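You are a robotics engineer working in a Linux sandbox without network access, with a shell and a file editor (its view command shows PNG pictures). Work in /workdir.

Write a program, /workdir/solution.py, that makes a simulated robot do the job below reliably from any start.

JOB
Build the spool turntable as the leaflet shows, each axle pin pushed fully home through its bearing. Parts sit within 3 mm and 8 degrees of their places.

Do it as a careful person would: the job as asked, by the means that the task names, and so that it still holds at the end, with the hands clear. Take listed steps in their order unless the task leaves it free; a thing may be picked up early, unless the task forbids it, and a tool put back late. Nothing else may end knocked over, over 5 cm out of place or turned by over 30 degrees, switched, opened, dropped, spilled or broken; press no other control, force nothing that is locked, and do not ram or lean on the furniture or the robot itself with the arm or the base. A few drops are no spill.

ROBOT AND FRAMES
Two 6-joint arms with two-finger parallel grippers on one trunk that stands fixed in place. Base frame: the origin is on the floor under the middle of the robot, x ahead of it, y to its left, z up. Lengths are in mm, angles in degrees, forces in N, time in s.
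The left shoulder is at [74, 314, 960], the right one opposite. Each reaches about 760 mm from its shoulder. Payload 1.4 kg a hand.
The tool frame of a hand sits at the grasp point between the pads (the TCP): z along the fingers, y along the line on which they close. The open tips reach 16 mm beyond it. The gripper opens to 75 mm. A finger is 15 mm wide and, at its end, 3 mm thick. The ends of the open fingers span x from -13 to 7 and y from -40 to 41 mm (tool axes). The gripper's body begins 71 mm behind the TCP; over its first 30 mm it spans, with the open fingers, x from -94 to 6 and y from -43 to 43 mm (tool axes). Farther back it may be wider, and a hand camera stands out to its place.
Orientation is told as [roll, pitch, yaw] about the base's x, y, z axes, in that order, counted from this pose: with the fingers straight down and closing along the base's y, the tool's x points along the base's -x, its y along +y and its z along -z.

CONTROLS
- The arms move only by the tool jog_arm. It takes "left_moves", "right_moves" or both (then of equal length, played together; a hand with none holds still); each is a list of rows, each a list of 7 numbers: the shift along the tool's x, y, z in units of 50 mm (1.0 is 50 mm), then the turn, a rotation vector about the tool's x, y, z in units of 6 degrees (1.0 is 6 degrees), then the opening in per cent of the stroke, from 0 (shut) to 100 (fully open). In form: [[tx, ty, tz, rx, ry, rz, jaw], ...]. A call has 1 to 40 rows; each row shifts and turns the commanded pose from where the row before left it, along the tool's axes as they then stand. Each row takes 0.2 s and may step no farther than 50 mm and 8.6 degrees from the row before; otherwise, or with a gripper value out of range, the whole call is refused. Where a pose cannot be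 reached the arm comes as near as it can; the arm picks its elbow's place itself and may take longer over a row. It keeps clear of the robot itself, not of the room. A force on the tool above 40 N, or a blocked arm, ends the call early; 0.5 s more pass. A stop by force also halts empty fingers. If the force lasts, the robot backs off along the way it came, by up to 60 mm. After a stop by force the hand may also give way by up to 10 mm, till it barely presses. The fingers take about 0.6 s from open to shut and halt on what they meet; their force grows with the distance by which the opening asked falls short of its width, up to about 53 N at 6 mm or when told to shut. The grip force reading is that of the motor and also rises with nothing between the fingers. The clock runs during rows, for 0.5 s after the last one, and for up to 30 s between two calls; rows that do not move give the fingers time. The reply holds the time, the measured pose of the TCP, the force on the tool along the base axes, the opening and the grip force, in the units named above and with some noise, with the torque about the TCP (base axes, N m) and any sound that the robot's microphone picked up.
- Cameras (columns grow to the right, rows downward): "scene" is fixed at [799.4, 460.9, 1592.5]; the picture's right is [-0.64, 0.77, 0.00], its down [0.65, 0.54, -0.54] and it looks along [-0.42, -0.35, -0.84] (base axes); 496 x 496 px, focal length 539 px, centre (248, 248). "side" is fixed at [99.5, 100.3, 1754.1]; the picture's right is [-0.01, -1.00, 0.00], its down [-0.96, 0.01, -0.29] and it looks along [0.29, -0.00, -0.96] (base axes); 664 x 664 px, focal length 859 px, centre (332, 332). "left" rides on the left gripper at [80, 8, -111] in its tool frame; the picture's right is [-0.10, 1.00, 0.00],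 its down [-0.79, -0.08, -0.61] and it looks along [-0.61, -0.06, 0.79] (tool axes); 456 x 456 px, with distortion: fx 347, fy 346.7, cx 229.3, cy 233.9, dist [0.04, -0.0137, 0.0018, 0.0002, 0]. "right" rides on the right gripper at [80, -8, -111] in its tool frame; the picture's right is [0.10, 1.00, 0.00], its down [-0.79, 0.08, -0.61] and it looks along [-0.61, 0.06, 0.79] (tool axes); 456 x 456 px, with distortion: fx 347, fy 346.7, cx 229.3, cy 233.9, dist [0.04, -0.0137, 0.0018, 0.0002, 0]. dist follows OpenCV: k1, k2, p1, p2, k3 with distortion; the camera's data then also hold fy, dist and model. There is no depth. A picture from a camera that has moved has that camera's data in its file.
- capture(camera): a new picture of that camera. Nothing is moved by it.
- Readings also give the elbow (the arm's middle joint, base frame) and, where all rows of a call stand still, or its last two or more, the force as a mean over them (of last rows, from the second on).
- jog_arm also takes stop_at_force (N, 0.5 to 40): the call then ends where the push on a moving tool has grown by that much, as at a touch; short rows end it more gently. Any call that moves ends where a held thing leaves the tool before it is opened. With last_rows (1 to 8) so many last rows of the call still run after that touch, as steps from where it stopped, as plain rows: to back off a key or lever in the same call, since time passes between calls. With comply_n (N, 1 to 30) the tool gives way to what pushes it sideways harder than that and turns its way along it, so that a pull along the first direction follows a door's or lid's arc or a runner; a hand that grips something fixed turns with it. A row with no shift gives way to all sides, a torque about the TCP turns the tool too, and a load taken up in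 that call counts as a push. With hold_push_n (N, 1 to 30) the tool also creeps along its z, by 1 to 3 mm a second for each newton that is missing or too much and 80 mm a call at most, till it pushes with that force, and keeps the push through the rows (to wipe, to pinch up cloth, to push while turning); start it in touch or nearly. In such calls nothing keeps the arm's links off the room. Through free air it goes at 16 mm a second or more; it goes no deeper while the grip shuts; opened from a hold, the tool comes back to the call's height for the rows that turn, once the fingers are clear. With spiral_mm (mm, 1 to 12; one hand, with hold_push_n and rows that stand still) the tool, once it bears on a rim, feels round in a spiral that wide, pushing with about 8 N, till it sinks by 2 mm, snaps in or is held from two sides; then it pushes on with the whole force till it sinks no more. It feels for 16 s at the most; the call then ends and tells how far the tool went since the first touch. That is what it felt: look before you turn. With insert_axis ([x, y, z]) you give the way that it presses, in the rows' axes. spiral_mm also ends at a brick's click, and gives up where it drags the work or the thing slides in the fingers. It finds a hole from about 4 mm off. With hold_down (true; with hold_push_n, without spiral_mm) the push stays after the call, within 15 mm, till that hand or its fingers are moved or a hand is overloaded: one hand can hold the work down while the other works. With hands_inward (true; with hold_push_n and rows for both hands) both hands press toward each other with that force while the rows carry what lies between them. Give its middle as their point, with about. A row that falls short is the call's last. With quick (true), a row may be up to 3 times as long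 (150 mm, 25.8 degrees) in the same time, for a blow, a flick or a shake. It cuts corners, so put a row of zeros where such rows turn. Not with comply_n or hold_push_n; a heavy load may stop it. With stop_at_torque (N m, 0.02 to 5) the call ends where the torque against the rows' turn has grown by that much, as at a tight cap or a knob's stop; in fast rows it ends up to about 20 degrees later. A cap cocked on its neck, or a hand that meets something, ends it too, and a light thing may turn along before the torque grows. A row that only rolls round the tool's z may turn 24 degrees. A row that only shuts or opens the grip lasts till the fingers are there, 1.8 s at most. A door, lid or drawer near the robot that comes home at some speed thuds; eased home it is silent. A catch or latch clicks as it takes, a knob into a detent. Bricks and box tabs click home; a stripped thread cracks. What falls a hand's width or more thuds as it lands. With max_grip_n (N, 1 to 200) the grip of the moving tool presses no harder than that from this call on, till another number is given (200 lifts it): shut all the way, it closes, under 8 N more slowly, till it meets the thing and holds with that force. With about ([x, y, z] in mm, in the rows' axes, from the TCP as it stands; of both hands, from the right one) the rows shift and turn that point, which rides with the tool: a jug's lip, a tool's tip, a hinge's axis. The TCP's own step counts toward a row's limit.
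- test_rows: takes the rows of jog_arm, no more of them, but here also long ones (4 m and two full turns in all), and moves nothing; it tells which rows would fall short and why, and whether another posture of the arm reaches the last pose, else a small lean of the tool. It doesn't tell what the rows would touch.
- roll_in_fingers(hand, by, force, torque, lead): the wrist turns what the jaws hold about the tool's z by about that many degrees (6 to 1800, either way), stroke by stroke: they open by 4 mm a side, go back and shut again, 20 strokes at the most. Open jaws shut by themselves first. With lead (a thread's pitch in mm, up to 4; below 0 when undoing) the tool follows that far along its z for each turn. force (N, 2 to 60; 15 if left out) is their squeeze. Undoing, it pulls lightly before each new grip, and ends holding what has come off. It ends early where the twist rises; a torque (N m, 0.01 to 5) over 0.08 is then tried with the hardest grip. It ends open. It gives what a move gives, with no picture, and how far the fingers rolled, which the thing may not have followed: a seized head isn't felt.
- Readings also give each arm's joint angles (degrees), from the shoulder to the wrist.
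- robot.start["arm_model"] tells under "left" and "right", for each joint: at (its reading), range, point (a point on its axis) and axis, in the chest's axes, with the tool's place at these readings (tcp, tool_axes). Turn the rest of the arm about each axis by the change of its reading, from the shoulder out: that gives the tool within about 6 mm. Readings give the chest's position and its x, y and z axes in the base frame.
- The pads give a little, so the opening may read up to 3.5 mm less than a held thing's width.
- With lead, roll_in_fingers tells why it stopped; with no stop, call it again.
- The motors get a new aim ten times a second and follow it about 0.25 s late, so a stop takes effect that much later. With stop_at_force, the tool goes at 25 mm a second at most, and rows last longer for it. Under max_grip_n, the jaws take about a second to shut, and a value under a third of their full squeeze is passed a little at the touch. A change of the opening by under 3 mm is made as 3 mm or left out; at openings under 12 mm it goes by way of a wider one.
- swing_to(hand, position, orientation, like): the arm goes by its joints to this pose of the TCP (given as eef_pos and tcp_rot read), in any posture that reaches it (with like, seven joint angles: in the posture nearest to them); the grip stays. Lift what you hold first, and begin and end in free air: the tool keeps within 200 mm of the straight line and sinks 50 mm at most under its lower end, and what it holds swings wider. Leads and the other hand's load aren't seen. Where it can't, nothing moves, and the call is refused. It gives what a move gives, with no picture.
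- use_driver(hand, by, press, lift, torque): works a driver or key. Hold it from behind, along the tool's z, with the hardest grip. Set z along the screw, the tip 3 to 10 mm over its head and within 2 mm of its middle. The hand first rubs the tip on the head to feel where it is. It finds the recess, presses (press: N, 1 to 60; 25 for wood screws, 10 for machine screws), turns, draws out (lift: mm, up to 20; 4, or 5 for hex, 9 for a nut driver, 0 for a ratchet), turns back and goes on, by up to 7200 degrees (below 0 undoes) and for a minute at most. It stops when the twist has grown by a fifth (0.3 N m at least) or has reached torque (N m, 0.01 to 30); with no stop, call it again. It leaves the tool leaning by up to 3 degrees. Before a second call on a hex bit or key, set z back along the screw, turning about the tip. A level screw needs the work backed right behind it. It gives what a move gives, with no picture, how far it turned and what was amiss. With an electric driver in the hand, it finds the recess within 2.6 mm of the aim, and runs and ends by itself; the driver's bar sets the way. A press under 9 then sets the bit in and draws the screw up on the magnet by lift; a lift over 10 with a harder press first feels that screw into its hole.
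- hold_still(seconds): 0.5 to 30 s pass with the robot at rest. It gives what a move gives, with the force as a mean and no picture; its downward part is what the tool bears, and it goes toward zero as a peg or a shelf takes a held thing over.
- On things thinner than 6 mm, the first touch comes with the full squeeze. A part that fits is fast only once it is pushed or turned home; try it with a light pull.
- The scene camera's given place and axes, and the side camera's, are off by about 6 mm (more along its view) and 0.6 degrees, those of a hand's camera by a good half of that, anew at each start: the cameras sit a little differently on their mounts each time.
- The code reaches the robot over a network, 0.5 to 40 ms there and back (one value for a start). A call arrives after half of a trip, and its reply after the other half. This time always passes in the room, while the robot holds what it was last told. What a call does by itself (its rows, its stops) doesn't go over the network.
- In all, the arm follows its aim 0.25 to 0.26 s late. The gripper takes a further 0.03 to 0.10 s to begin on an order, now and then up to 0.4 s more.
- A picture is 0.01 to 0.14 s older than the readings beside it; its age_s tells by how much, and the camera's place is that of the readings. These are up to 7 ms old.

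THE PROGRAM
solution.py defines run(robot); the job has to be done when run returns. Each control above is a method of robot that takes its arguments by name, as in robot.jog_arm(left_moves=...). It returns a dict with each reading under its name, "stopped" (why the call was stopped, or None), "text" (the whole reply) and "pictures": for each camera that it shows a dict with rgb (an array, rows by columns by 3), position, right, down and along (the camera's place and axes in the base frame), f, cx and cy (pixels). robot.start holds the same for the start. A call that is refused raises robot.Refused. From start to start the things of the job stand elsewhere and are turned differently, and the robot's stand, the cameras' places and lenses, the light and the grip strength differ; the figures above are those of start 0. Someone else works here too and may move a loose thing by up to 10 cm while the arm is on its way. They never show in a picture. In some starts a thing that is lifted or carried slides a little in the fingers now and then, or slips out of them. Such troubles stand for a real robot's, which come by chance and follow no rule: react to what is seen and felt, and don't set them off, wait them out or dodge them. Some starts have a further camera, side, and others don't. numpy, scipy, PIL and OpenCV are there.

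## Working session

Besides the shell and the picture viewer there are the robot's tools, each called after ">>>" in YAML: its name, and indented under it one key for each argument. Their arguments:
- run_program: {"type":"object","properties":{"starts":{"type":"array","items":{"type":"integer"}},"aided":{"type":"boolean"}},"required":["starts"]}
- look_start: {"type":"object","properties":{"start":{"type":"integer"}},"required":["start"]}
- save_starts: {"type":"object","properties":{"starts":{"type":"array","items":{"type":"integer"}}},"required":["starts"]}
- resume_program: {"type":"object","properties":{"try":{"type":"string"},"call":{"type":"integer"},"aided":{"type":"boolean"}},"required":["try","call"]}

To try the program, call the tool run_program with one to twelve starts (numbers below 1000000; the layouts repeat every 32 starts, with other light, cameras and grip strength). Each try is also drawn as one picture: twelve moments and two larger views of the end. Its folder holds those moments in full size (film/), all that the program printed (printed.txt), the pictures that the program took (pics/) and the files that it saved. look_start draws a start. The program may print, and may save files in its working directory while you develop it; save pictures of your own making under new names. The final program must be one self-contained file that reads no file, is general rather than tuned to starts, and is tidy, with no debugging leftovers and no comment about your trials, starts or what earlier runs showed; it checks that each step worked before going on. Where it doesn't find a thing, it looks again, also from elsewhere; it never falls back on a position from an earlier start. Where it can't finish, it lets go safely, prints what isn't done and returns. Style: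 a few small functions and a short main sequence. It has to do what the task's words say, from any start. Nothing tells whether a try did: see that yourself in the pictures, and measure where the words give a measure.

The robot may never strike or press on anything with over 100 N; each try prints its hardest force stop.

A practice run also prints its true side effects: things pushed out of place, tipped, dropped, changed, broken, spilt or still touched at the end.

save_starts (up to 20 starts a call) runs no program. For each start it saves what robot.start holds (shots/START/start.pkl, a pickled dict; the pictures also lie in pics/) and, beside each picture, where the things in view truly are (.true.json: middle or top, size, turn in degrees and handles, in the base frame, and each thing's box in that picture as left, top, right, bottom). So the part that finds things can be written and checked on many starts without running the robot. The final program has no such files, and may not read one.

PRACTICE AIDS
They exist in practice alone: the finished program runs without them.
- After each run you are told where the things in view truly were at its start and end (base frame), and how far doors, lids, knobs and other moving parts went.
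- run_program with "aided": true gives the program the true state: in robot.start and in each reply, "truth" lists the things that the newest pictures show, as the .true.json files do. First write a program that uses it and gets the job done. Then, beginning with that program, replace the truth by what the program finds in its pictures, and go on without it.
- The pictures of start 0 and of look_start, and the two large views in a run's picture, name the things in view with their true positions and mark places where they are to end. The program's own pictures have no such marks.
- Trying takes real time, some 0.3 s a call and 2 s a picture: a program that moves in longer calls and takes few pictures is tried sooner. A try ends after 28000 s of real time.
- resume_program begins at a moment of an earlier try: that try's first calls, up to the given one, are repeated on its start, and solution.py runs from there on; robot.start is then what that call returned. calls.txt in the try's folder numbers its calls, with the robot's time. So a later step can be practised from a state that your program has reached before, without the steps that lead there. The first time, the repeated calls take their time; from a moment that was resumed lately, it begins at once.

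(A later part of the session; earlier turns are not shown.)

```bash
cd /workdir; cat src/a_geometry.py src/b_shapes.py
```

```text
"""Builds the spool turntable: three upright bearings, three axle pins, the centre bearing, the platter.

Every part is found by fitting its edges in the pictures of the hand cameras, and each hand is steered
by what it sees. Lengths are in mm, angles in degrees, poses are 4x4 matrices.
"""
from contextlib import suppress
from functools import lru_cache
from itertools import product

import cv2
import numpy as np
from numpy.linalg import inv, norm
from scipy.spatial import ConvexHull
from scipy.spatial.transform import Rotation

TABLE = 730.0


class Trouble(Exception):
    """A step did not work out."""


# ---------------------------------------------------------------- poses

def frame(rotation, place):
    pose = np.eye(4)
    pose[:3, :3], pose[:3, 3] = rotation, place
    return pose


def twist(six):
    """The pose of a shift and a rotation vector."""
    return frame(cv2.Rodrigues(np.radians(np.array(six[3:], float)))[0], six[:3])


def untwist(pose):
    return np.r_[pose[:3, 3], Rotation.from_matrix(pose[:3, :3]).as_rotvec(degrees=True)]


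def at(x=0, y=0, z=0, yaw=0):
    return twist([x, y, z, 0, 0, yaw])


def pitched(angle):
    return twist([0, 0, 0, 0, angle, 0])


def apply(pose, points):
    return np.asarray(points, float) @ pose[:3, :3].T + pose[:3, 3]


def direction(vector):
    return np.degrees(np.arctan2(vector[1], vector[0]))


def wrap(angle, period=360):
    return (angle + period / 2) % period - period / 2


def hand(place, heading, lean):
    """The tool pose whose fingers point down, tilted by `lean` toward `heading`."""
    return at(*place, heading) @ pitched(180 - lean)


def raised(pose, height):
    return at(z=height) @ pose


# ---------------------------------------------------------------- shapes of the parts

def box(xs, ys, zs):
    return np.array(list(product(xs, ys, zs)), float)


def lathe(profile, corners=32):
    """Points of a body of revolution about z, from (radius, height) pairs."""
    turn = np.arange(corners) * 2 * np.pi / corners
    return np.vstack([np.c_[r * np.cos(turn), r * np.sin(turn), np.full(corners, z)] for r, z in profile])


class Shape:
    """The edges of convex bodies and of rings (pose, radius) on their faces; `screens` are bodies that hide them."""

    def __init__(self, name, colour, hulls, rings=(), gap=1.0, symmetry=360, screens=()):
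        self.name, self.colour, self.hulls, self.rings, self.symmetry = name, colour, hulls, rings, symmetry
        self.radius = max(norm(hull[:, :2], axis=1).max() for hull in hulls)
        self.faces = [np.unique(ConvexHull(corners).equations.round(5), axis=0) for corners in (*hulls, *screens)]
        edges = []
        for corners in hulls:
            hull = ConvexHull(corners)
            normals = hull.equations[:, :3]
            edges += [(*corners[np.delete(hull.simplices[f], k)], normals[f], normals[g])
                      for (f, k), g in np.ndenumerate(hull.neighbors) if g > f and normals[f] @ normals[g] < 0.99995]
        for pose, radius in rings:
            points = apply(pose, lathe([(radius, 0.01)], 24))
            edges += [(a, b, pose[:3, 2], pose[:3, 2] / 2) for a, b in zip(points, np.roll(points, 1, axis=0))]
        samples = []
        for a, b, one, other in edges:
            count = max(1, round(norm(b - a) / gap))
            samples += [(a + (b - a) * (i + 0.5) / count, (b - a) / norm(b - a), one, other) for i in range(count)]
        self.points, self.tangents, self.one, self.other = np.array(samples).transpose(1, 0, 2)
        self.ring = norm(self.other, axis=1) < 0.6

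    def visible(self, eye, outline=False):
        """Indices of the edge points seen from `eye`, or of those on the outline alone."""
        rays = self.points - eye
        one, other = (self.one * rays).sum(1) < 0, (self.other * rays).sum(1) < 0
        sharp = (self.one * self.other).sum(1) < 0.9
        grazed = (self.one * rays).sum(1) > -0.15 * norm(rays, axis=1)
        index = np.flatnonzero((one != other) | (one & sharp & ~(self.ring & grazed) & (not outline)))
        for faces in self.faces:
            slope = rays[index] @ faces[:, :3].T + 1e-9
            hit = -(faces[:, :3] @ eye + faces[:, 3] + 0.05) / slope
            enter, leave = np.where(slope < 0, hit, 0).max(1), np.where(slope > 0, hit, np.inf).min(1)
            index = index[(enter >= leave) | ((enter > 1) & (not outline))]
        return index

    def distance(self, points):
        """About how far the nearest of these points is from the bodies; below 0 it is inside one."""
        return min((points @ faces[:, :3].T + faces[:, 3]).max(1).min() for faces in self.faces)


def base_shape():
    hulls = [lathe([(60, 0), (60, 4), (59, 5)], 96), lathe([(12, 5), (6, 23)]), lathe([(6, 23), (6, 28)]),
             lathe([(3.9, 28), (3.9, 36), (2.9, 37)], 24)]
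    rings = []
    for fork in FORKS:
        for side in (-1, 1):
            wall = [(10 + (side < 0), -12), (10 + (side < 0), 7), (5, 7), (4, 6), (4, -12)]
            hulls += [apply(fork, [(side * x, y, z) for x, z in wall for y in (-8, 8)]),
                      apply(fork, box((-4, 4), (side * 10.5, side * 13), (-12, -5.35)))]
        rings += [(fork @ at(x) @ pitched(90 * side), radius)
                  for x, side, radius in ((10, 1, 5.2), (4, -1, 4.2), (-4, 1, 5.2), (-11, -1, 4.2))]
    return Shape("base", "teal", hulls, rings, symmetry=120)


def stand_shape():
    rails = [apply(slot, box((-13, 13), (side * 4.3, side * 8.2), (-12, -5))) for slot in SLOTS for side in (-1, 1)]
    pedestal = apply(PEDESTAL, lathe([(6, -13.5), (6, -3.5)]))
    return Shape("bearing stand", "wood", [box((-90, 90), (-25, 25), (0, 8)), *rails, pedestal], gap=1.5)


def pin_shape():
    """A pin lies along x, with the middle of its head at the origin."""
    shank = apply(pitched(90), lathe([(3.8, 7), (3.8, 27), (2.6, 28.1)], 24))
    return Shape("pin", "vivid yellow", [box(*[(-6.75, 6.75)] * 3), shank], gap=0.7)


def bearing_shape(name, pose):
    rings = [(pose @ pitched(turn) @ at(z=3.5), radius) for turn in (0, 180) for radius in (9.3, 6.1, 4)]
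    return Shape(name, "red", [apply(pose, lathe([(10.9, -3.4), (10.9, 3.4)], 48))], rings, symmetry=1)


@lru_cache
def finger_shape(width):
    tip = [(6.25, 0.1, 14.3), (6.25, 2.8, 14.3), (-5.8, -0.2, 13), (-5.8, 2.8, 13), (6.6, 7.5, -13),
           (6.6, 1.5, -13), (-40, 1.2, -26), (-40, 4, -26)]
    root = [(6.6, 7.5, -13), (6.6, 2, -13), (6.9, 22.6, -50), (6.9, 3, -50), (-30, 3, -45), (-20, 3, -20)]
    return Shape("fingers", "dark", [np.add(part, (0, width / 2, 0)) * (1, side, 1)
                                     for part in (tip, root) for side in (-1, 1)])


@lru_cache
def hand_shape(width):
    """The fingers with the gripper's body and its camera, roughly."""
    finger = np.vstack([box((-3, 7), (0, 3), (15,)), box((-94, 7), (0, 28), (-71,))]) + (0, width / 2, 0)
    camera = apply(at(*CAMERA) @ pitched(-38), box(*[(-20, 20)] * 3))
    return Shape("hand", "dark", [finger, finger * (1, -1, 1), box((-94, 7), (-43, 43), (-71, -130)), camera], gap=3)


class Seat:
    """A place for a small part on a large one, and whether the part is there."""

    def __init__(self, holder, part, pose):
        self.holder, self.part, self.pose, self.filled = holder, part, pose, holder is not BASE
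        screens = [apply(inv(pose), hull) for hull in holder.hulls]
        self.shape = Shape(part.name, part.colour, part.hulls, part.rings, 0.7, screens=screens)


@lru_cache
def assembly(holder, seats):
    """A large part together with the small parts in these seats."""
    hulls = [apply(seat.pose, hull) for seat in seats for hull in seat.part.hulls]
    rings = [(seat.pose @ pose, radius) for seat in seats for pose, radius in seat.part.rings]
    return Shape(holder.name, holder.colour, [*holder.hulls, *hulls], [*holder.rings, *rings])


def loaded(holder):
    return assembly(holder, tuple(seat for seat in SEATS if seat.holder is holder and seat.filled))


CAMERA = np.array([80, 0, -111])    # in the tool's axes

# The origins of the large parts lie on the table. A fork's x points outward.
FORKS = [at(yaw=turn) @ at(46, 0, 17) for turn in (0, 120, 240)]
SLOTS = [at(x, 0, 20, 90) for x in (24, -22, -68)]
PEDESTAL = at(68, 0, 21.5)

BASE, STAND, PIN = base_shape(), stand_shape(), pin_shape()
WHEEL = bearing_shape("upright bearing", twist([0, 0, 0, 90, 0, 0]))
BEARING = bearing_shape("flat bearing", at())
BOARD = Shape("pin board", "wood", [box((-70, 70), (-28, 28), (0, 8)), box((-70, 70), (8.3, 16.2), (8, 11))], gap=1.5)
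PLATTER = Shape("platter", "orange", [lathe([(70, 0), (70, 4)], 96), lathe([(25, 4), (25, 27), (21, 33)], 48)],
                [(at(z=33), 11.2)], symmetry=1)
HOLDERS, SMALL = (BASE, STAND, BOARD), (WHEEL, PIN, BEARING)

STOCK = [*(Seat(STAND, WHEEL, slot) for slot in SLOTS), Seat(STAND, BEARING, PEDESTAL),
         *(Seat(BOARD, PIN, at(x, -10, 15, 90)) for x in (46, -46, 0))]
WHEEL_SEATS = [Seat(BASE, WHEEL, fork @ at(yaw=90)) for fork in FORKS]
PIN_SEATS = [Seat(BASE, PIN, fork @ at(17, 0, 0, 180)) for fork in FORKS]
POST = Seat(BASE, BEARING, at(z=31.5))
SEATS = [*STOCK, *WHEEL_SEATS, *PIN_SEATS, POST]
```

```bash
cd /workdir; cp -r src src_v9; cat src/c_vision.py src/d_arm.py
```

```text
# ---------------------------------------------------------------- pictures

COLOURS = {"teal": (160, 200, 0.17), "orange": (10, 32, 0.16), "wood": (30, 75, 0.11), "red": (-25, 12, 0.2),
           "yellow": (36, 66, 0.24), "vivid yellow": (41.5, 66, 0.34)}    # hue from, hue to, least saturation
WIDE = (7, 5, 4, 3, 2, 1.5)    # how far (pixels) each round of a wide fit seeks an edge


def sample(image, pixels):
    pixels = pixels.astype(np.float32)
    return cv2.remap(image, pixels[..., 0], pixels[..., 1], cv2.INTER_LINEAR)


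def white_point(image):
    """The commonest pale tint, which is that of the grey table."""
    value = image.max(2)
    pale = np.vstack([image[(value > 50) & (value < 240) & (image.min(2) > 0.6 * value)][::9], np.ones(3)])
    tints = pale / pale.mean(1, keepdims=True)
    kinds, counts = np.unique((40 * tints).round(), axis=0, return_counts=True)
    return np.median(tints[norm(tints - kinds[counts.argmax()] / 40, axis=1) < 0.05], axis=0).astype(np.float32)


class View:
    """A hand camera's picture, with the camera's pose in the frame in which poses are wanted."""

    def __init__(self, picture, pose):
        self.pose = pose
        self.lens = np.array([[picture["f"], 0, picture["cx"]], [0, picture["fy"], picture["cy"]], [0, 0, 1]])
        self.distortion = np.array(picture["dist"], float)
        self.image = cv2.GaussianBlur(picture["rgb"].astype(np.float32), (0, 0), 0.6)
        self.free = np.ones(self.image.shape[:2], np.float32)
        smooth = cv2.GaussianBlur(self.image, (0, 0), 0.8)
        self.hue, self.saturation, value = cv2.split(cv2.cvtColor(smooth / white_point(smooth), cv2.COLOR_RGB2HSV))
        self.brightness = np.minimum(value / np.percentile(value, 95), 1)
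        self.dark = self.brightness < 0.2

    def mask(self, colour):
        if colour == "dark":
            return self.dark.astype(np.float32)
        low, high, least = COLOURS[colour]
        strength = self.saturation * (self.brightness if "vivid" in colour else 1)    # shaded wood is yellow too
        return (((self.hue - low) % 360 < high - low) & (strength > least) & ~self.dark).astype(np.float32)

    def share(self, colour, pose, points):
        """The share of these points that show the colour."""
        return float(sample(self.mask(colour), self.project(pose, points)[None]).mean())

    def shows(self, shape, pose):
        """The share of a shape that lies in the free part of the picture."""
        return sample(self.free, self.project(pose, shape.points)[None]).mean()

    def project(self, pose, points):
        x, y, z = apply(inv(self.pose) @ pose, points).T
        x, y = x / np.maximum(z, 1), y / np.maximum(z, 1)
        k1, k2, p1, p2, k3 = self.distortion
        r2 = np.minimum(x * x + y * y, 1.5)
        gain = 1 + r2 * (k1 + r2 * (k2 + r2 * k3)) + 2 * (p1 * y + p2 * x)
        return np.c_[x * gain + p2 * r2, y * gain + p1 * r2] * self.lens.diagonal()[:2] + self.lens[:2, 2]

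    def hide(self, hulls, pose):
        """Leaves out of all fits what these bodies cover."""
        for hull in hulls:
            outline = cv2.convexHull(self.project(pose, hull).clip(-2000, 2000).round().astype(np.int32))
            cv2.fillConvexPoly(self.free, outline, 0)
            cv2.polylines(self.free, [outline], True, 0, 3)

    def edges(self, shape, pose, reach, image, outline):
        """Model points, the picture edges nearest to them, the edges' normals and their weights."""
        index = shape.visible(apply(inv(pose), self.pose[:3, 3]), outline)
        index = index[sample(self.free, self.project(pose, shape.points)[None])[0, index] > 0.99]
        if len(index) < 12:
            return None
        points, pixels = shape.points[index], self.project(pose, shape.points[index])
        along = self.project(pose, points + 0.1 * shape.tangents[index]) - pixels
        normals = along[:, ::-1] * (1, -1) / (norm(along, axis=1, keepdims=True) + 1e-9)
        offsets = np.arange(-reach - 1.5, reach + 1.6, 0.5)
        lines = pixels[:, None] + normals[:, None] * offsets[:, None]
        profiles, free = sample(image, lines).reshape(*lines.shape[:2], -1), sample(self.free, lines) > 0.99
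        slope = norm(profiles[:, 2:] - profiles[:, :-2], axis=2) * (free[:, 2:] & free[:, :-2])
        a, b, c, offsets = slope[:, :-2], slope[:, 1:-1], slope[:, 2:], offsets[2:-2]
        peaks = b * ((b >= a) & (b > c) & (a > 0) & (c > 0)) * np.exp(-1.5 * (offsets / reach) ** 2)
        best = np.arange(len(index)), peaks.argmax(1)
        a, b, c = a[best], b[best], c[best]
        weights = np.clip((b - 3) / 12, 0, 1) * (peaks[best] > 0)
        offset = (offsets[best[1]] + 0.25 * (a - c) / np.minimum(a - 2 * b + c, -1e-6)) * (weights > 0)
        return points, pixels + normals * offset[:, None], normals, weights

    def fit(self, shape, guess, spread, reaches=(5, 4, 3, 2, 1.5), outline=False):
        """Draws the shape onto the picture's edges; gives its pose and the share of its edges that match."""
        image = 100 * cv2.GaussianBlur(self.mask(shape.colour), (0, 0), 1) if outline else self.image
        pose, prior = guess, np.diag(1 / np.square(spread))
        for reach in reaches:
            found = self.edges(shape, pose, reach, image, outline)
            if found is None:
                return pose, 0.0
            points, targets, normals, weights = found
            for _ in range(4):
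                misses = ((targets - self.project(pose, points)) * normals).sum(1)
                trust = 0.3 * weights / (1 + (misses / (0.3 * reach)) ** 2) / max(1, reach / 2) ** 2
                seen = inv(self.pose) @ pose
                spots = apply(seen, points)
                shifts = np.c_[normals, -(normals * spots[:, :2]).sum(1) / spots[:, 2]] @ seen[:3, :3]
                shifts *= self.lens[0, 0] / spots[:, 2:]
                slopes = np.c_[shifts, np.radians(np.cross(points, shifts))]
                pull = slopes.T @ (trust * misses) - prior @ untwist(inv(guess) @ pose)
                pose = pose @ twist(np.linalg.solve(slopes.T @ (slopes * trust[:, None]) + prior, pull))
        return pose, float(np.mean(weights * (abs(misses) < 0.8)) * min(1, len(points) / (3 * shape.radius)))

    def search(self, shape, guess, reach, turns=(0,)):
        """Slides the shape's silhouette over the plane of the guess to where it covers its colour best."""
        cell, eye = shape.radius / 45, apply(inv(guess), self.pose[:3, 3])
        half, size = 75, 75 + int(reach / cell)
        grid = (np.indices((2 * size + 1,) * 2).T - size) * cell
        pixels = self.project(guess, np.c_[grid.reshape(-1, 2), np.zeros(grid.size // 2)]).reshape(grid.shape)
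        colour, free = sample(self.mask(shape.colour) * self.free, pixels), sample(self.free * ~self.dark, pixels)
        best = -np.inf, guess
        for turn in turns:
            inside = np.zeros((2 * half + 1,) * 2, np.float32)
            for hull in shape.hulls:
                rays = apply(at(yaw=turn), hull) - eye
                shadow = (eye[:2] - rays[:, :2] * eye[2] / rays[:, 2:]) / cell + half
                cv2.fillConvexPoly(inside, cv2.convexHull(shadow.clip(-999, 999).round().astype(np.int32)), 1)
            around = cv2.dilate(inside, np.ones((13, 13))) - inside
            score = (cv2.matchTemplate(colour, 2 * inside - around, cv2.TM_CCORR)
                     - cv2.matchTemplate(free, inside, cv2.TM_CCORR)) / inside.sum()
            _, top, _, place = cv2.minMaxLoc(score)
            if top > best[0]:
                best = top, guess @ at(*(np.array(place) - size + half) * cell, 0, turn)
        return best


def best_of(fits):
    return max(fits, key=lambda fit: fit[1], default=(None, 0))


def track(view, shape, guess, reach=40):
    """The pose of a large part that lies within `reach` mm of the guess, and how well it fits."""
    turn = 5 if shape.symmetry > 1 else 0.01

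    def best(starts):
        return best_of(view.fit(loaded(shape), pose, (10, 10, 5, 1.5, 1.5, turn), WIDE) for pose in starts)

    roughs = [view.search(shape, raised(guess, rise), reach)[1] for rise in (0, -7, 7, -14, 14)]
    roughs = [view.fit(shape, pose, (10, 10, 4, 1.5, 1.5, turn), (14, 10, 7, 5, 3), outline=True)[0] for pose in roughs]
    pose, quality = best([guess, *roughs])
    for _ in range(3):
        ray = 0.05 * (pose - view.pose)[:3, 3]
        others = [at(yaw=-6), at(yaw=6)] if shape is BASE else [at(3), at(-3), at(0, 4), at(0, -4)]
        other, merit = best([at(*ray) @ pose, at(*-ray) @ pose] + [pose @ other for other in others])
        if merit < quality + 0.02:
            break
        pose, quality = other, merit
    return pose, quality


def load_seen(view, shape, pose):
    """How well each small part fits the picture at its place on this holder."""
    return [view.fit(seat.shape, pose @ seat.pose, (1, 1, 1, 1, 1, 1), (2, 1.5))[1]
            for seat in STOCK if seat.holder is shape]


def discover(view, shape):
    """The pose of a large part that stands anywhere in plain view, however turned, or None."""
    holder, ray = shape in (STAND, BOARD), view.pose[:3, :3] @ (0, -0.3, 1)
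    table = at(*view.pose[:3, 3] + ray * (TABLE - view.pose[2, 3]) / ray[2])
    score, pose = view.search(shape, table, 400, range(0, 180, 6) if holder else (0,))
    if score < 0.55:
        return None
    pose = view.fit(shape, view.search(shape, pose, 20)[1], (8, 8, 10, 2, 2, 5), (8, 6, 4, 3), outline=True)[0]
    fits = [view.fit(shape, pose @ at(yaw=turn), (4, 4, 6, 2, 2, 2), (3, 2, 1.5))
            for turn in range(0, shape.symmetry, 180 if holder else 5)]
    merits = [quality + sum(load_seen(view, shape, turned)) / 3 for turned, quality in fits]
    pose, quality = view.fit(shape, fits[np.argmax(merits)][0], (10, 10, 10, 3, 3, 5))
    if quality < 0.52 or view.search(shape, pose, 3)[0] < (0.85 if shape is PLATTER else 0.68):
        return None
    if holder:
        return pose if np.ptp(merits) > 0.1 and max(load_seen(view, shape, pose)) > 0.6 else None
    return pose if pose[0, 3] < 690 else None    # farther off stands the leaflet with its drawings


def table_edge(view, shape, pose):
    """How far toward the robot the table is seen to go on from a part that stands on it."""
    xs = apply(pose, shape.points)[:, 0].min() - np.arange(10, 200, 2)
    pixels = view.project(at(0, *pose[1:3, 3]), box(xs, range(-150, 151, 10), (0,)))
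    shades = sample(view.image.max(2), pixels.reshape(len(xs), -1, 2))
    grey = np.median(shades[0])
    return np.median(xs[(abs(shades - grey) >= 0.3 * grey).argmax(0)])


def seen_in(view, seat, holder):
    """The shift and turn of a part from its seat, or None if it is not there; `holder` is its holder's pose."""
    home, pin = holder @ seat.pose, seat.part is PIN
    starts = [twist([-gap, 0, 0, roll, 0, 0]) for gap in range(0, 18, 2) for roll in (-22, 0, 22)] if pin else [at()]
    spread = (2, 0.5, 0.5, 10, 1, 1) if pin else (1.5, 1.5, 1.5, 2, 2, 2)
    pose, quality = best_of(view.fit(seat.shape, home @ start, spread, (3, 2, 1.5)) for start in starts)
    miss = untwist(inv(home) @ pose)
    if pin:
        return miss if quality > 0.45 and view.share("yellow", pose, box(*[(-3, 0, 3)] * 3)) > 0.6 else None
    empty = seat.part is WHEEL and view.share(seat.holder.colour, home, box((-4, 0, 4), (-1, 1), (7,))) > 0.5
    return miss if quality > 0.52 and norm(miss[:3]) < 3 and not empty else None


def colour_shown(view, part, pose):
    """The share of a pin, or of a bearing's seal, that shows its colour."""
    if part is PIN:
        return view.share(part.colour, pose, box(range(-4, 26, 2), (-2, 2), (-2, 2)))
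    return max(view.share(part.colour, pose @ face, lathe([(7.7, 0)])) for face, _ in part.rings[::3])


def fit_loose(view, part, guess):
    """The pose of a loose small part, and a merit made up of its edges and its colour."""
    pose, quality = view.fit(part, guess, (5, 5, 5, 3, 3, 6), WIDE)
    return pose, 0.7 * quality + 0.3 * colour_shown(view, part, pose), part


def follow(view, part, guess, inertia=0.015):
    """The pose of a loose small part within some 15 mm of the guess, and its merit. Each mm aside costs `inertia`."""
    pose = guess
    for step in (8, 3):
        starts = [frame(guess[:3, :3], pose[:3, 3] + view.pose[:3, :2] @ shift)
                  for shift in product((-step, 0, step), repeat=2)]
        pose, merit, _ = max((fit_loose(view, part, start) for start in starts),
                             key=lambda fit: fit[1] - inertia * norm((fit[0] - guess)[:3, 3] @ view.pose[:3, :2]))
    return pose, merit


def loose_parts(view, part, table, space):
    """Fits a small part to each blot of its colour: lying, standing or, where there is little `space`, leaning."""
    mask = (view.mask(part.colour) * view.free).astype(np.uint8)
    if part is PIN:
        mask = cv2.erode(mask, np.ones((4, 4)))    # leaves out the edges of the wood
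        level = [(PIN, at(yaw=yaw) @ at(-6)) for yaw in range(0, 360, 15)]
        level += [(PIN, at(yaw=yaw) @ pitched(-90)) for yaw in (0, 30, 60)]
        leaning = [(PIN, at(yaw=yaw) @ pitched(tilt) @ at(-6)) for yaw in range(0, 360, 30) for tilt in (28, -28)]
    else:
        level = [(BEARING, at(z=-3)), *((WHEEL, at(yaw=yaw) @ at(0, 3)) for yaw in range(0, 360, 15))]
        leaning = [(BEARING, at(yaw=yaw) @ pitched(tilt)) for yaw in range(0, 360, 45) for tilt in (28, 56)]
    _, _, sizes, centres = cv2.connectedComponentsWithStats(cv2.dilate(mask, np.ones((13, 13))))
    for centre in centres[(sizes[:, 4] > 220) & (sizes[:, 4] < 6000)]:
        ray = view.pose[:3, :3] @ (*cv2.undistortPoints(centre, view.lens, view.distortion).ravel(), 1)
        place = at(*view.pose[:3, 3] + ray * (table + 10 - view.pose[2, 3]) / min(ray[2], -0.05))
        if norm((place - view.pose)[:3, 3]) < 420:
            rests = level + leaning if space(place[:3, 3]) < 22 else level
            fits = sorted((fit_loose(view, shape, place @ rest) for shape, rest in rests), key=lambda fit: fit[1])
            pose, merit, shape = best_of((*follow(view, shape, pose, 0), shape) for pose, _, shape in fits[-4:])
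            red_around = view.share("red", frame(view.pose[:3, :3], pose[:3, 3]), lathe([(16, 0)]))
            if view.shows(shape, pose) > 0.65 and red_around < 0.2:
                yield pose, merit, shape


def camera_mount(picture, tool, width):
    """The camera's pose in the tool, from where its own fingers stand in the picture."""
    axes = Rotation.from_matrix(np.c_[picture["right"], picture["down"], picture["along"]]).as_matrix()
    view = View(picture, inv(tool) @ frame(axes, picture["position"]))
    view.free[300:] = 0
    fingers, spread = finger_shape(round(width)), (4, 4, 4, 0.15, 0.15, 0.15)
    view.mask = lambda colour: np.log(view.image.max(2) + 10)
    fits = [view.fit(fingers, at(*start), spread, (9, 7, 5, 3, 2, 1.5), outline=True)
            for start in product((-5, 0, 5), (-4, 0, 4), (0,))]
    return inv(best_of(fits)[0]) @ view.pose


# ---------------------------------------------------------------- arms

JOINTS = [0, 1, 3, 4, 5, 6]
FRICTION = np.array([0.4, 1.4, 0.85, 0.7, 0.55, 0.5])    # how far each joint trails its command
SCATTER = np.array([0.25, 0.14, 0.16, 0.16, 0.11, 0.11])  # how exactly each joint can be set
STEADY_ELBOW = 52                                         # a straighter arm is slow to come to rest
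TRUNK_FRONT, TRUNK_TOP = 200, 882                         # the camera has to stay before the trunk or above it


class Arm:
    """One arm: its kinematics, and moves that make up for the friction in its joints."""

    reply = None    # the newest readings, of both arms

    def __init__(self, robot, side):
        model, chest = robot.start["arm_model"][side], robot.start["chest position"]
        self.robot, self.side, Arm.reply = robot, side, robot.start
        self.zero, self.limits = np.array(model["at"])[JOINTS], np.array(model["range"])[JOINTS]
        self.pivots, self.axes = np.array(model["point"])[JOINTS] + chest, np.array(model["axis"])[JOINTS]
        self.axes /= norm(self.axes, axis=1, keepdims=True)
        axes = Rotation.from_matrix(np.transpose(model["tool_axes"])).as_matrix()
        self.tool = frame(axes, np.add(model["tcp"], chest))
        self.tilt = np.eye(3)    # how the tool is truly tilted from where it is read
        self.aim, self.jaw = self.joints, 100.0
        self.bias, self.band = np.zeros(6), FRICTION.copy()

    @property
    def pose(self):
        turn = Rotation.from_euler("xyz", self.reply[self.side + "_tcp_rot"], degrees=True).as_matrix()
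        return frame(self.tilt @ turn, self.reply[self.side + "_eef_pos"]) @ pitched(180)

    @property
    def joints(self):
        return self.solve(self.pose, np.array(self.reply[self.side + "_joint angles"])[JOINTS])[0]

    @property
    def width(self):
        return self.reply[self.side + "_gripper_width"]

    def facing(self, place):
        """The heading from the shoulder to a place."""
        return direction(np.subtract(place[:2], self.pivots[0, :2]))

    def distance(self, place):
        return norm(np.subtract(place[:2], self.pivots[0, :2]))

    def forward(self, joints):
        """The tool pose at these joint angles, and its Jacobian in the tool's axes."""
        pose, axes, pivots = np.eye(4), [], []
        for axis, pivot, angle in zip(self.axes, self.pivots, np.radians(joints - self.zero)):
            axes.append(pose[:3, :3] @ axis)
            pivots.append(apply(pose, pivot))
            turn = cv2.Rodrigues(axis * angle)[0]
            pose = pose @ frame(turn, pivot - turn @ pivot)
        pose = pose @ self.tool
        shifts = np.radians(np.cross(axes, pose[:3, 3] - pivots))
        return pose, np.c_[shifts @ pose[:3, :3], axes @ pose[:3, :3]].T

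    def as_read(self, pose):
        return frame(self.tilt.T @ pose[:3, :3], pose[:3, 3])

    def solve(self, goal, joints, margin=0.0):
        """The joint angles that come nearest to the goal, and whether they reach it."""
        low, high = self.limits[:, 0] + margin, self.limits[:, 1] - margin
        high[2] -= 2 * margin
        for _ in range(40):
            pose, jacobian = self.forward(joints)
            error = untwist(inv(pose) @ self.as_read(goal))
            if norm(error) < 0.005:
                return joints, True
            step = np.linalg.solve(jacobian.T @ jacobian + 0.01 * np.eye(6), jacobian.T @ error)
            joints = np.clip(joints + step / max(1, abs(step).max() / 20), low, high)
        return joints, False

    def ease(self, *goals):
        """How well the arm reaches all these poses: 0 not at all, 1 with the elbow well bent."""
        bend = STEADY_ELBOW
        for goal in goals:
            joints, reached = self.solve(goal, np.array([-self.facing(goal[:3, 3]), 30, 100, 30, 90, 0]), 5)
            camera = apply(self.as_read(goal), CAMERA)
            if not reached or (camera[0] < TRUNK_FRONT and camera[2] < TRUNK_TOP):
                return 0
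            bend = min(bend, joints[2])
        return bend / STEADY_ELBOW

    def send(self, aims, **options):
        """Commands these joint angles in turn, a row each where the step allows it."""
        rows = []
        for aim in aims:
            step = untwist(inv(self.forward(self.aim)[0]) @ self.forward(aim)[0])
            count = int(max(norm(step[:3]) / 48, norm(step[3:]) / 8.4)) + 1
            turn = twist(step / count)[:3, :3]
            for i in range(count):
                shift = step[:3] / count @ np.linalg.matrix_power(turn, i)
                rows.append([float(v) for v in (*shift / 50, *step[3:] / count / 6, self.jaw)])
            self.aim = aim
        for i in range(0, len(rows), 40):
            Arm.reply = self.robot.jog_arm(**{self.side + "_moves": rows[i:i + 40]}, **options)
            if self.reply["stopped"] or "out of reach" in self.reply["text"]:
                self.aim = self.joints
                raise Trouble(self.reply["stopped"] or f"the {self.side} arm fell short")

    def drive(self, path, learn=(0, 0)):
        """Follows a path of joint angles, leading each moving joint by its friction."""
        steps = np.diff(path, axis=0)
        leads = np.sign(steps) * (np.ptp(path, axis=0) > 0.05) * self.band
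        rest = 9 if path[:, 2].min() < STEADY_ELBOW - 8 else 1
        aims = [path[0] + 0.8 * leads[0], *(path[1:] + leads), *[path[-1] + leads[-1]] * 3, *[path[-1]] * rest]
        self.send(aims + self.bias)
        short = np.clip(path[-1] - self.joints, -1.5, 1.5) * (leads[-1] != 0)
        self.bias = np.clip(self.bias + learn[0] * short, -2.5, 2.5)
        self.band = np.clip(self.band + learn[1] * short * np.sign(leads[-1]), 0.5 * FRICTION, 1.6 * FRICTION)

    def move(self, *goals, pace=30.0, touching=False):
        """Goes through the goals in straight lines, about `pace` mm a row, and eases into each."""
        path, start = [self.joints], self.pose
        for goal in goals:
            step = untwist(inv(start) @ goal)
            count = int(max(norm(step[:3]), 5 * norm(step[3:])) / pace) + 3
            for share in np.sin(np.linspace(-0.3, 0.5, count + 1)[1:] * np.pi):
                joints, reached = self.solve(start @ twist(step * (share + 0.809) / 1.809), path[-1], 2.5)
                path.append(joints)
            if not reached:
                raise Trouble(f"the {self.side} hand cannot reach {goal[:3, 3].round()}")
            start = goal
        self.drive(np.array(path), (0, 0) if touching else (0.7, 0.05))

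    def nudge(self, goal, point, tolerance):
        """Brings `point` (a pose in the tool) to where `goal` puts it, with few joints; tells if it got there."""
        for _ in range(6):
            joints = self.joints
            there = self.forward(joints)[0] @ point
            error = untwist(inv(there) @ self.as_read(goal) @ point) / tolerance
            if abs(error).max() < 1:
                return True
            effect = np.transpose([untwist(inv(there) @ self.forward(joints + unit)[0] @ point) / tolerance
                                   for unit in np.eye(6)])
            plans = []
            for used in np.array(list(product((0, 1), repeat=6))[1:]):
                step = np.linalg.lstsq(effect * used, error, rcond=None)[0] * used
                plans.append((norm(effect @ step - error) ** 2 + norm(effect * used * SCATTER) ** 2, step))
            step = min(plans, key=lambda plan: plan[0])[1]
            self.drive(joints + np.outer([0, 0.5, 0.85, 1], step), (0.35, 0.25))
        return False

    def grip(self, width, force=200):
        """Sets the opening (mm) and returns the width at which the fingers halt."""
        self.jaw = min(100.0, width / 0.75)
        self.send([self.aim] * (7 if width == 0 else 3), max_grip_n=force)
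        return self.width
```

```bash
cd /workdir; cat src/e_hands.py
```

```text
# ---------------------------------------------------------------- seeing hands

TIP = np.array([4, 0, 14.5])    # the end of the fingers, in the tool's axes
LIFT = 60                       # how far over its work a hand travels
LEANS = (15, 20, 25, 30, 35, 40, 44)
PARKS = {"left": ((270, 380, 960), 0, 5), "right": ((270, -380, 960), 0, 5)}
VANTAGES = {"left": [((320, 220, 1000), 0, 10), ((350, 40, 1000), -20, 15), ((440, 180, 980), 0, 18),
                     ((250, 200, 1000), -10, 0), ((400, 330, 990), 0, 12), ((430, -40, 980), -20, 30)],
            "right": [((340, -190, 1000), 8, 10), ((390, -60, 990), 15, 18), ((270, -150, 1000), 10, 0),
                      ((420, -300, 990), 0, 14), ((300, -40, 1000), 25, 8)]}


def pinch(ahead, up, lean, heading=0):
    """The tool pose that has the ends of the fingers so far ahead of the origin and above it."""
    return at(yaw=heading) @ hand((ahead, 0, up), 0, lean) @ at(*-TIP)


class Hand(Arm):
    """An arm with its camera. Its readings are off by some degrees, so it keeps its own map of the parts."""

    def __init__(self, robot, side):
        super().__init__(robot, side)
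        self.mount = self.held = self.taken = self.origin = self.edge = None
        self.known, self.missing = {}, {*HOLDERS, PLATTER}
        self.focus = np.eye(4)     # the pose in the tool that is steered: the held part, or the thing to be gripped
        self.bridge = np.eye(4)    # from the other hand's map to this one's

    def look(self):
        picture = self.robot.capture(camera=self.side)["pictures"][self.side]
        if self.mount is None:
            self.mount = camera_mount(picture, self.as_read(self.pose), self.width)
        view = View(picture, self.pose @ self.mount)
        view.free[365:] = 0
        view.hide(finger_shape(round(self.width)).hulls, self.pose)
        if self.held:
            self.check_held(view)
        return view

    def check_held(self, view):
        """Follows the held part as it sits, or slides, between the fingers."""
        if self.width < 3:
            raise Trouble(f"the {self.held.name} has slipped out")
        spread = (1, 0.01, 1, 0.01, 3, 0.01)
        pose, quality = view.fit(self.held, self.pose @ self.taken, spread)
        if self.pose[2, 3] > TABLE + 75:
            down = -self.pose[2, :3] * (1, 0, 1)
            slides = [at(*down * drop) @ self.taken @ pitched(turn)
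                      for drop, turn in product(range(-6, 10, 3), (-14, 0, 14))]
            slid, merit = best_of(view.fit(self.held, self.pose @ slide, spread) for slide in slides)
            if merit > max(0.5, quality + 0.17):
                pose, self.taken = slid, inv(self.pose) @ slid
        self.focus = inv(self.pose) @ pose
        view.hide(self.held.hulls, pose)

    def level(self, view, pose):
        """Sets the map upright by a part that stands on the table, and gives that part's pose anew."""
        if pose[2, 2] < 0.982:    # the part itself leans
            return pose
        turn = twist([0, 0, 0, *np.degrees(np.cross(pose[:3, 2], (0, 0, 1)))])
        righting = at(*self.pose[:3, 3]) @ turn @ at(*-self.pose[:3, 3])
        self.tilt, view.pose = turn[:3, :3] @ self.tilt, righting @ view.pose
        return righting @ pose

    def locate(self, shape):
        """Finds in a new picture a part that is about where it was last seen."""
        view = self.look()
        pose, quality = (follow if shape in SMALL else track)(view, shape, self.known[shape])
        if quality < (0.3 if shape in SMALL else 0.5):
            self.missing.add(shape)
            raise Trouble(f"the {shape.name} is not where it was")
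        standing = shape in HOLDERS or (shape is PLATTER and pose[2, 3] < TABLE + 18 and pose[2, 2] > 0.99)
        self.known[shape] = self.level(view, pose) if standing else pose
        return view

    def survey(self, *shapes):
        """Looks over the table, from one place after another, till none of these large parts is missing."""
        for vantage in VANTAGES[self.side] * 2:
            wanted = [shape for shape in shapes if shape in self.missing]
            if not wanted:
                return
            self.travel(hand(*vantage))
            view = self.look()
            for shape in wanted:
                pose = discover(view, shape)
                if pose is not None:
                    self.note(shape, self.level(view, pose))
                    if shape is BOARD:
                        self.edge = table_edge(view, shape, self.known[shape])
        raise Trouble(f"the {wanted[0].name} is not to be seen")

    def note(self, shape, pose):
        """Enters a part in the map; the base keeps the order of its forks."""
        if shape is BASE and shape in self.known:
            pose = pose @ at(yaw=120 * round(direction((inv(pose) @ self.known[BASE])[:3, 0]) / 120))
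        self.known[shape] = pose
        self.missing.discard(shape)

    def link(self, other):
        """Ties the two maps together at the base, which both hands have just seen."""
        turn = direction((inv(self.known[BASE]) @ other.known[BASE])[:3, 0])
        self.bridge = self.known[BASE] @ at(yaw=120 * round(turn / 120)) @ inv(other.known[BASE])
        other.bridge = inv(self.bridge)

    def adopt(self, other, shape):
        self.known[shape] = self.bridge @ other.known[shape]
        self.missing.discard(shape)

    def rise(self):
        height = min(LIFT, TABLE + 100 - self.pose[2, 3])
        if height > 25:
            self.move(raised(self.pose, height), pace=15)

    def travel(self, goal):
        """Goes over the parts to a goal; a wide turn of the wrist is taken by way of its middle."""
        self.rise()
        turns = [wrap(direction(end[:3, 1]) - 90 - self.facing(end[:3, 3])) for end in (self.pose, goal)]
        middle = (self.pose + goal)[:3, 3] / 2
        between = [hand(middle, self.facing(middle), 15)] if np.ptp(turns) > 165 else []
        self.move(*between, goal, pace=25 if self.held else 40)

    def park(self):
        self.travel(hand(*PARKS[self.side]))

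    def choose(self, options, tools):
        """The first of the options whose tool poses the arm reaches best, also from above."""
        best = 0, None
        for option in options:
            ease = self.ease(*(raised(tool, height) for tool in tools(option) for height in (LIFT, 0)))
            best = max(best, (ease, option), key=lambda pair: pair[0])
            if ease == 1:
                break
        if not best[0]:
            raise Trouble(f"the {self.side} hand cannot reach its work")
        return best[1]

    def space(self, spot):
        """How far a spot is from the large parts and their loads."""
        return min(loaded(shape).distance(apply(inv(self.known[shape]), [spot])) for shape in (*HOLDERS, PLATTER))

    def room(self, tool, width):
        """How far the hand, in this pose and with this opening, stays from the large parts and their loads."""
        body, gaps = hand_shape(round(width)), []
        for shape in (*HOLDERS, PLATTER):
            pose, load = inv(tool) @ self.known[shape], loaded(shape)
            gaps += [body.distance(apply(pose, load.points)), load.distance(apply(inv(pose), body.points))]
        return min(gaps)

    def goal(self, shape, site):
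        """The tool pose that puts the focus at a site of a part."""
        return self.known[shape] @ site @ inv(self.focus)

    def miss(self, shape, site):
        """Where the focus stands in the axes of that site."""
        return untwist(inv(self.known[shape] @ site) @ self.pose @ self.focus)

    def come_over(self, shape, site):
        """Travels to above a site of a part, and looks at the part from there."""
        for _ in range(3):
            goal = self.goal(shape, site)
            self.travel(raised(goal, LIFT))
            view = self.locate(shape)
            if norm((self.goal(shape, site) - goal)[:3, 3]) < 30:
                return view
        raise Trouble(f"the {shape.name} does not stay in its place")

    def steer(self, shape, site, tolerance, above=8):
        """Moves till the picture shows the focus at the site, within a tolerance in the site's axes."""
        self.move(raised(self.goal(shape, site), above), pace=12)
        self.locate(shape)
        first, stalls = self.known[shape], 0
        for patience in (1, 1, 1, 1, 1.3, 1.3, 1.6, 1.6, 2, 2):
            miss = self.miss(shape, site)
            if (abs(miss) < patience * np.array(tolerance)).all():
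                return
            if norm(miss[:3]) > 25 or norm((self.known[shape] - first)[:3, 3]) > 8 or stalls > 2:
                break
            if norm(miss[:3]) > 4:
                self.move(self.goal(shape, site), pace=4)
            stalls += not self.nudge(self.goal(shape, site), self.focus, 0.75 * np.array(tolerance))
            self.locate(shape)
        raise Trouble(f"the {self.side} hand did not get into line with the {shape.name}")

    def approach(self, shape, site, grips, opening, tolerance):
        """Brings the open fingers to a site, in the first of the grips that suits the arm."""
        self.focus = inv(self.choose(grips, lambda grip: [self.known[shape] @ site @ grip]))
        self.grip(opening)
        self.come_over(shape, site)
        self.steer(shape, site, tolerance)

    def check_grip(self, least, most):
        """Opens the fingers again unless what they have met is of this width."""
        if not least < self.width < most:
            self.grip(min(75, most + 15))
            raise Trouble(f"the {self.side} hand missed its grip")

    def hold(self, part, pose):
        """Notes that the part, seen at this pose, now sits squarely between the fingers."""
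        seen = inv(self.pose) @ pose
        across = seen[:3, abs(seen[1, :3]).argmax()]
        square = twist([0, 0, 0, *np.degrees(np.cross(across, (0, np.sign(across[1]), 0)))])
        self.held, self.origin = part, self.pose
        self.focus = self.taken = frame((square @ seen)[:3, :3], seen[:3, 3] * (1, 0, 1))

    def let_go(self, opening):
        self.grip(opening)
        self.held = None

    def collect(self):
        """Feels whether the held part is still there, and rises from the work."""
        if self.held and self.grip(0) < 3:
            self.held = None
        self.rise()

    def retire(self):
        """Sets down what the hand still holds where it came from, and gets out of the way."""
        with suppress(Trouble):
            self.collect()
            if self.held:
                self.travel(raised(self.origin, LIFT))
                self.move(raised(self.origin, 3), pace=8, touching=True)
        with suppress(Trouble):
            if self.held:
                self.let_go(self.width + 20)
            self.park()
```

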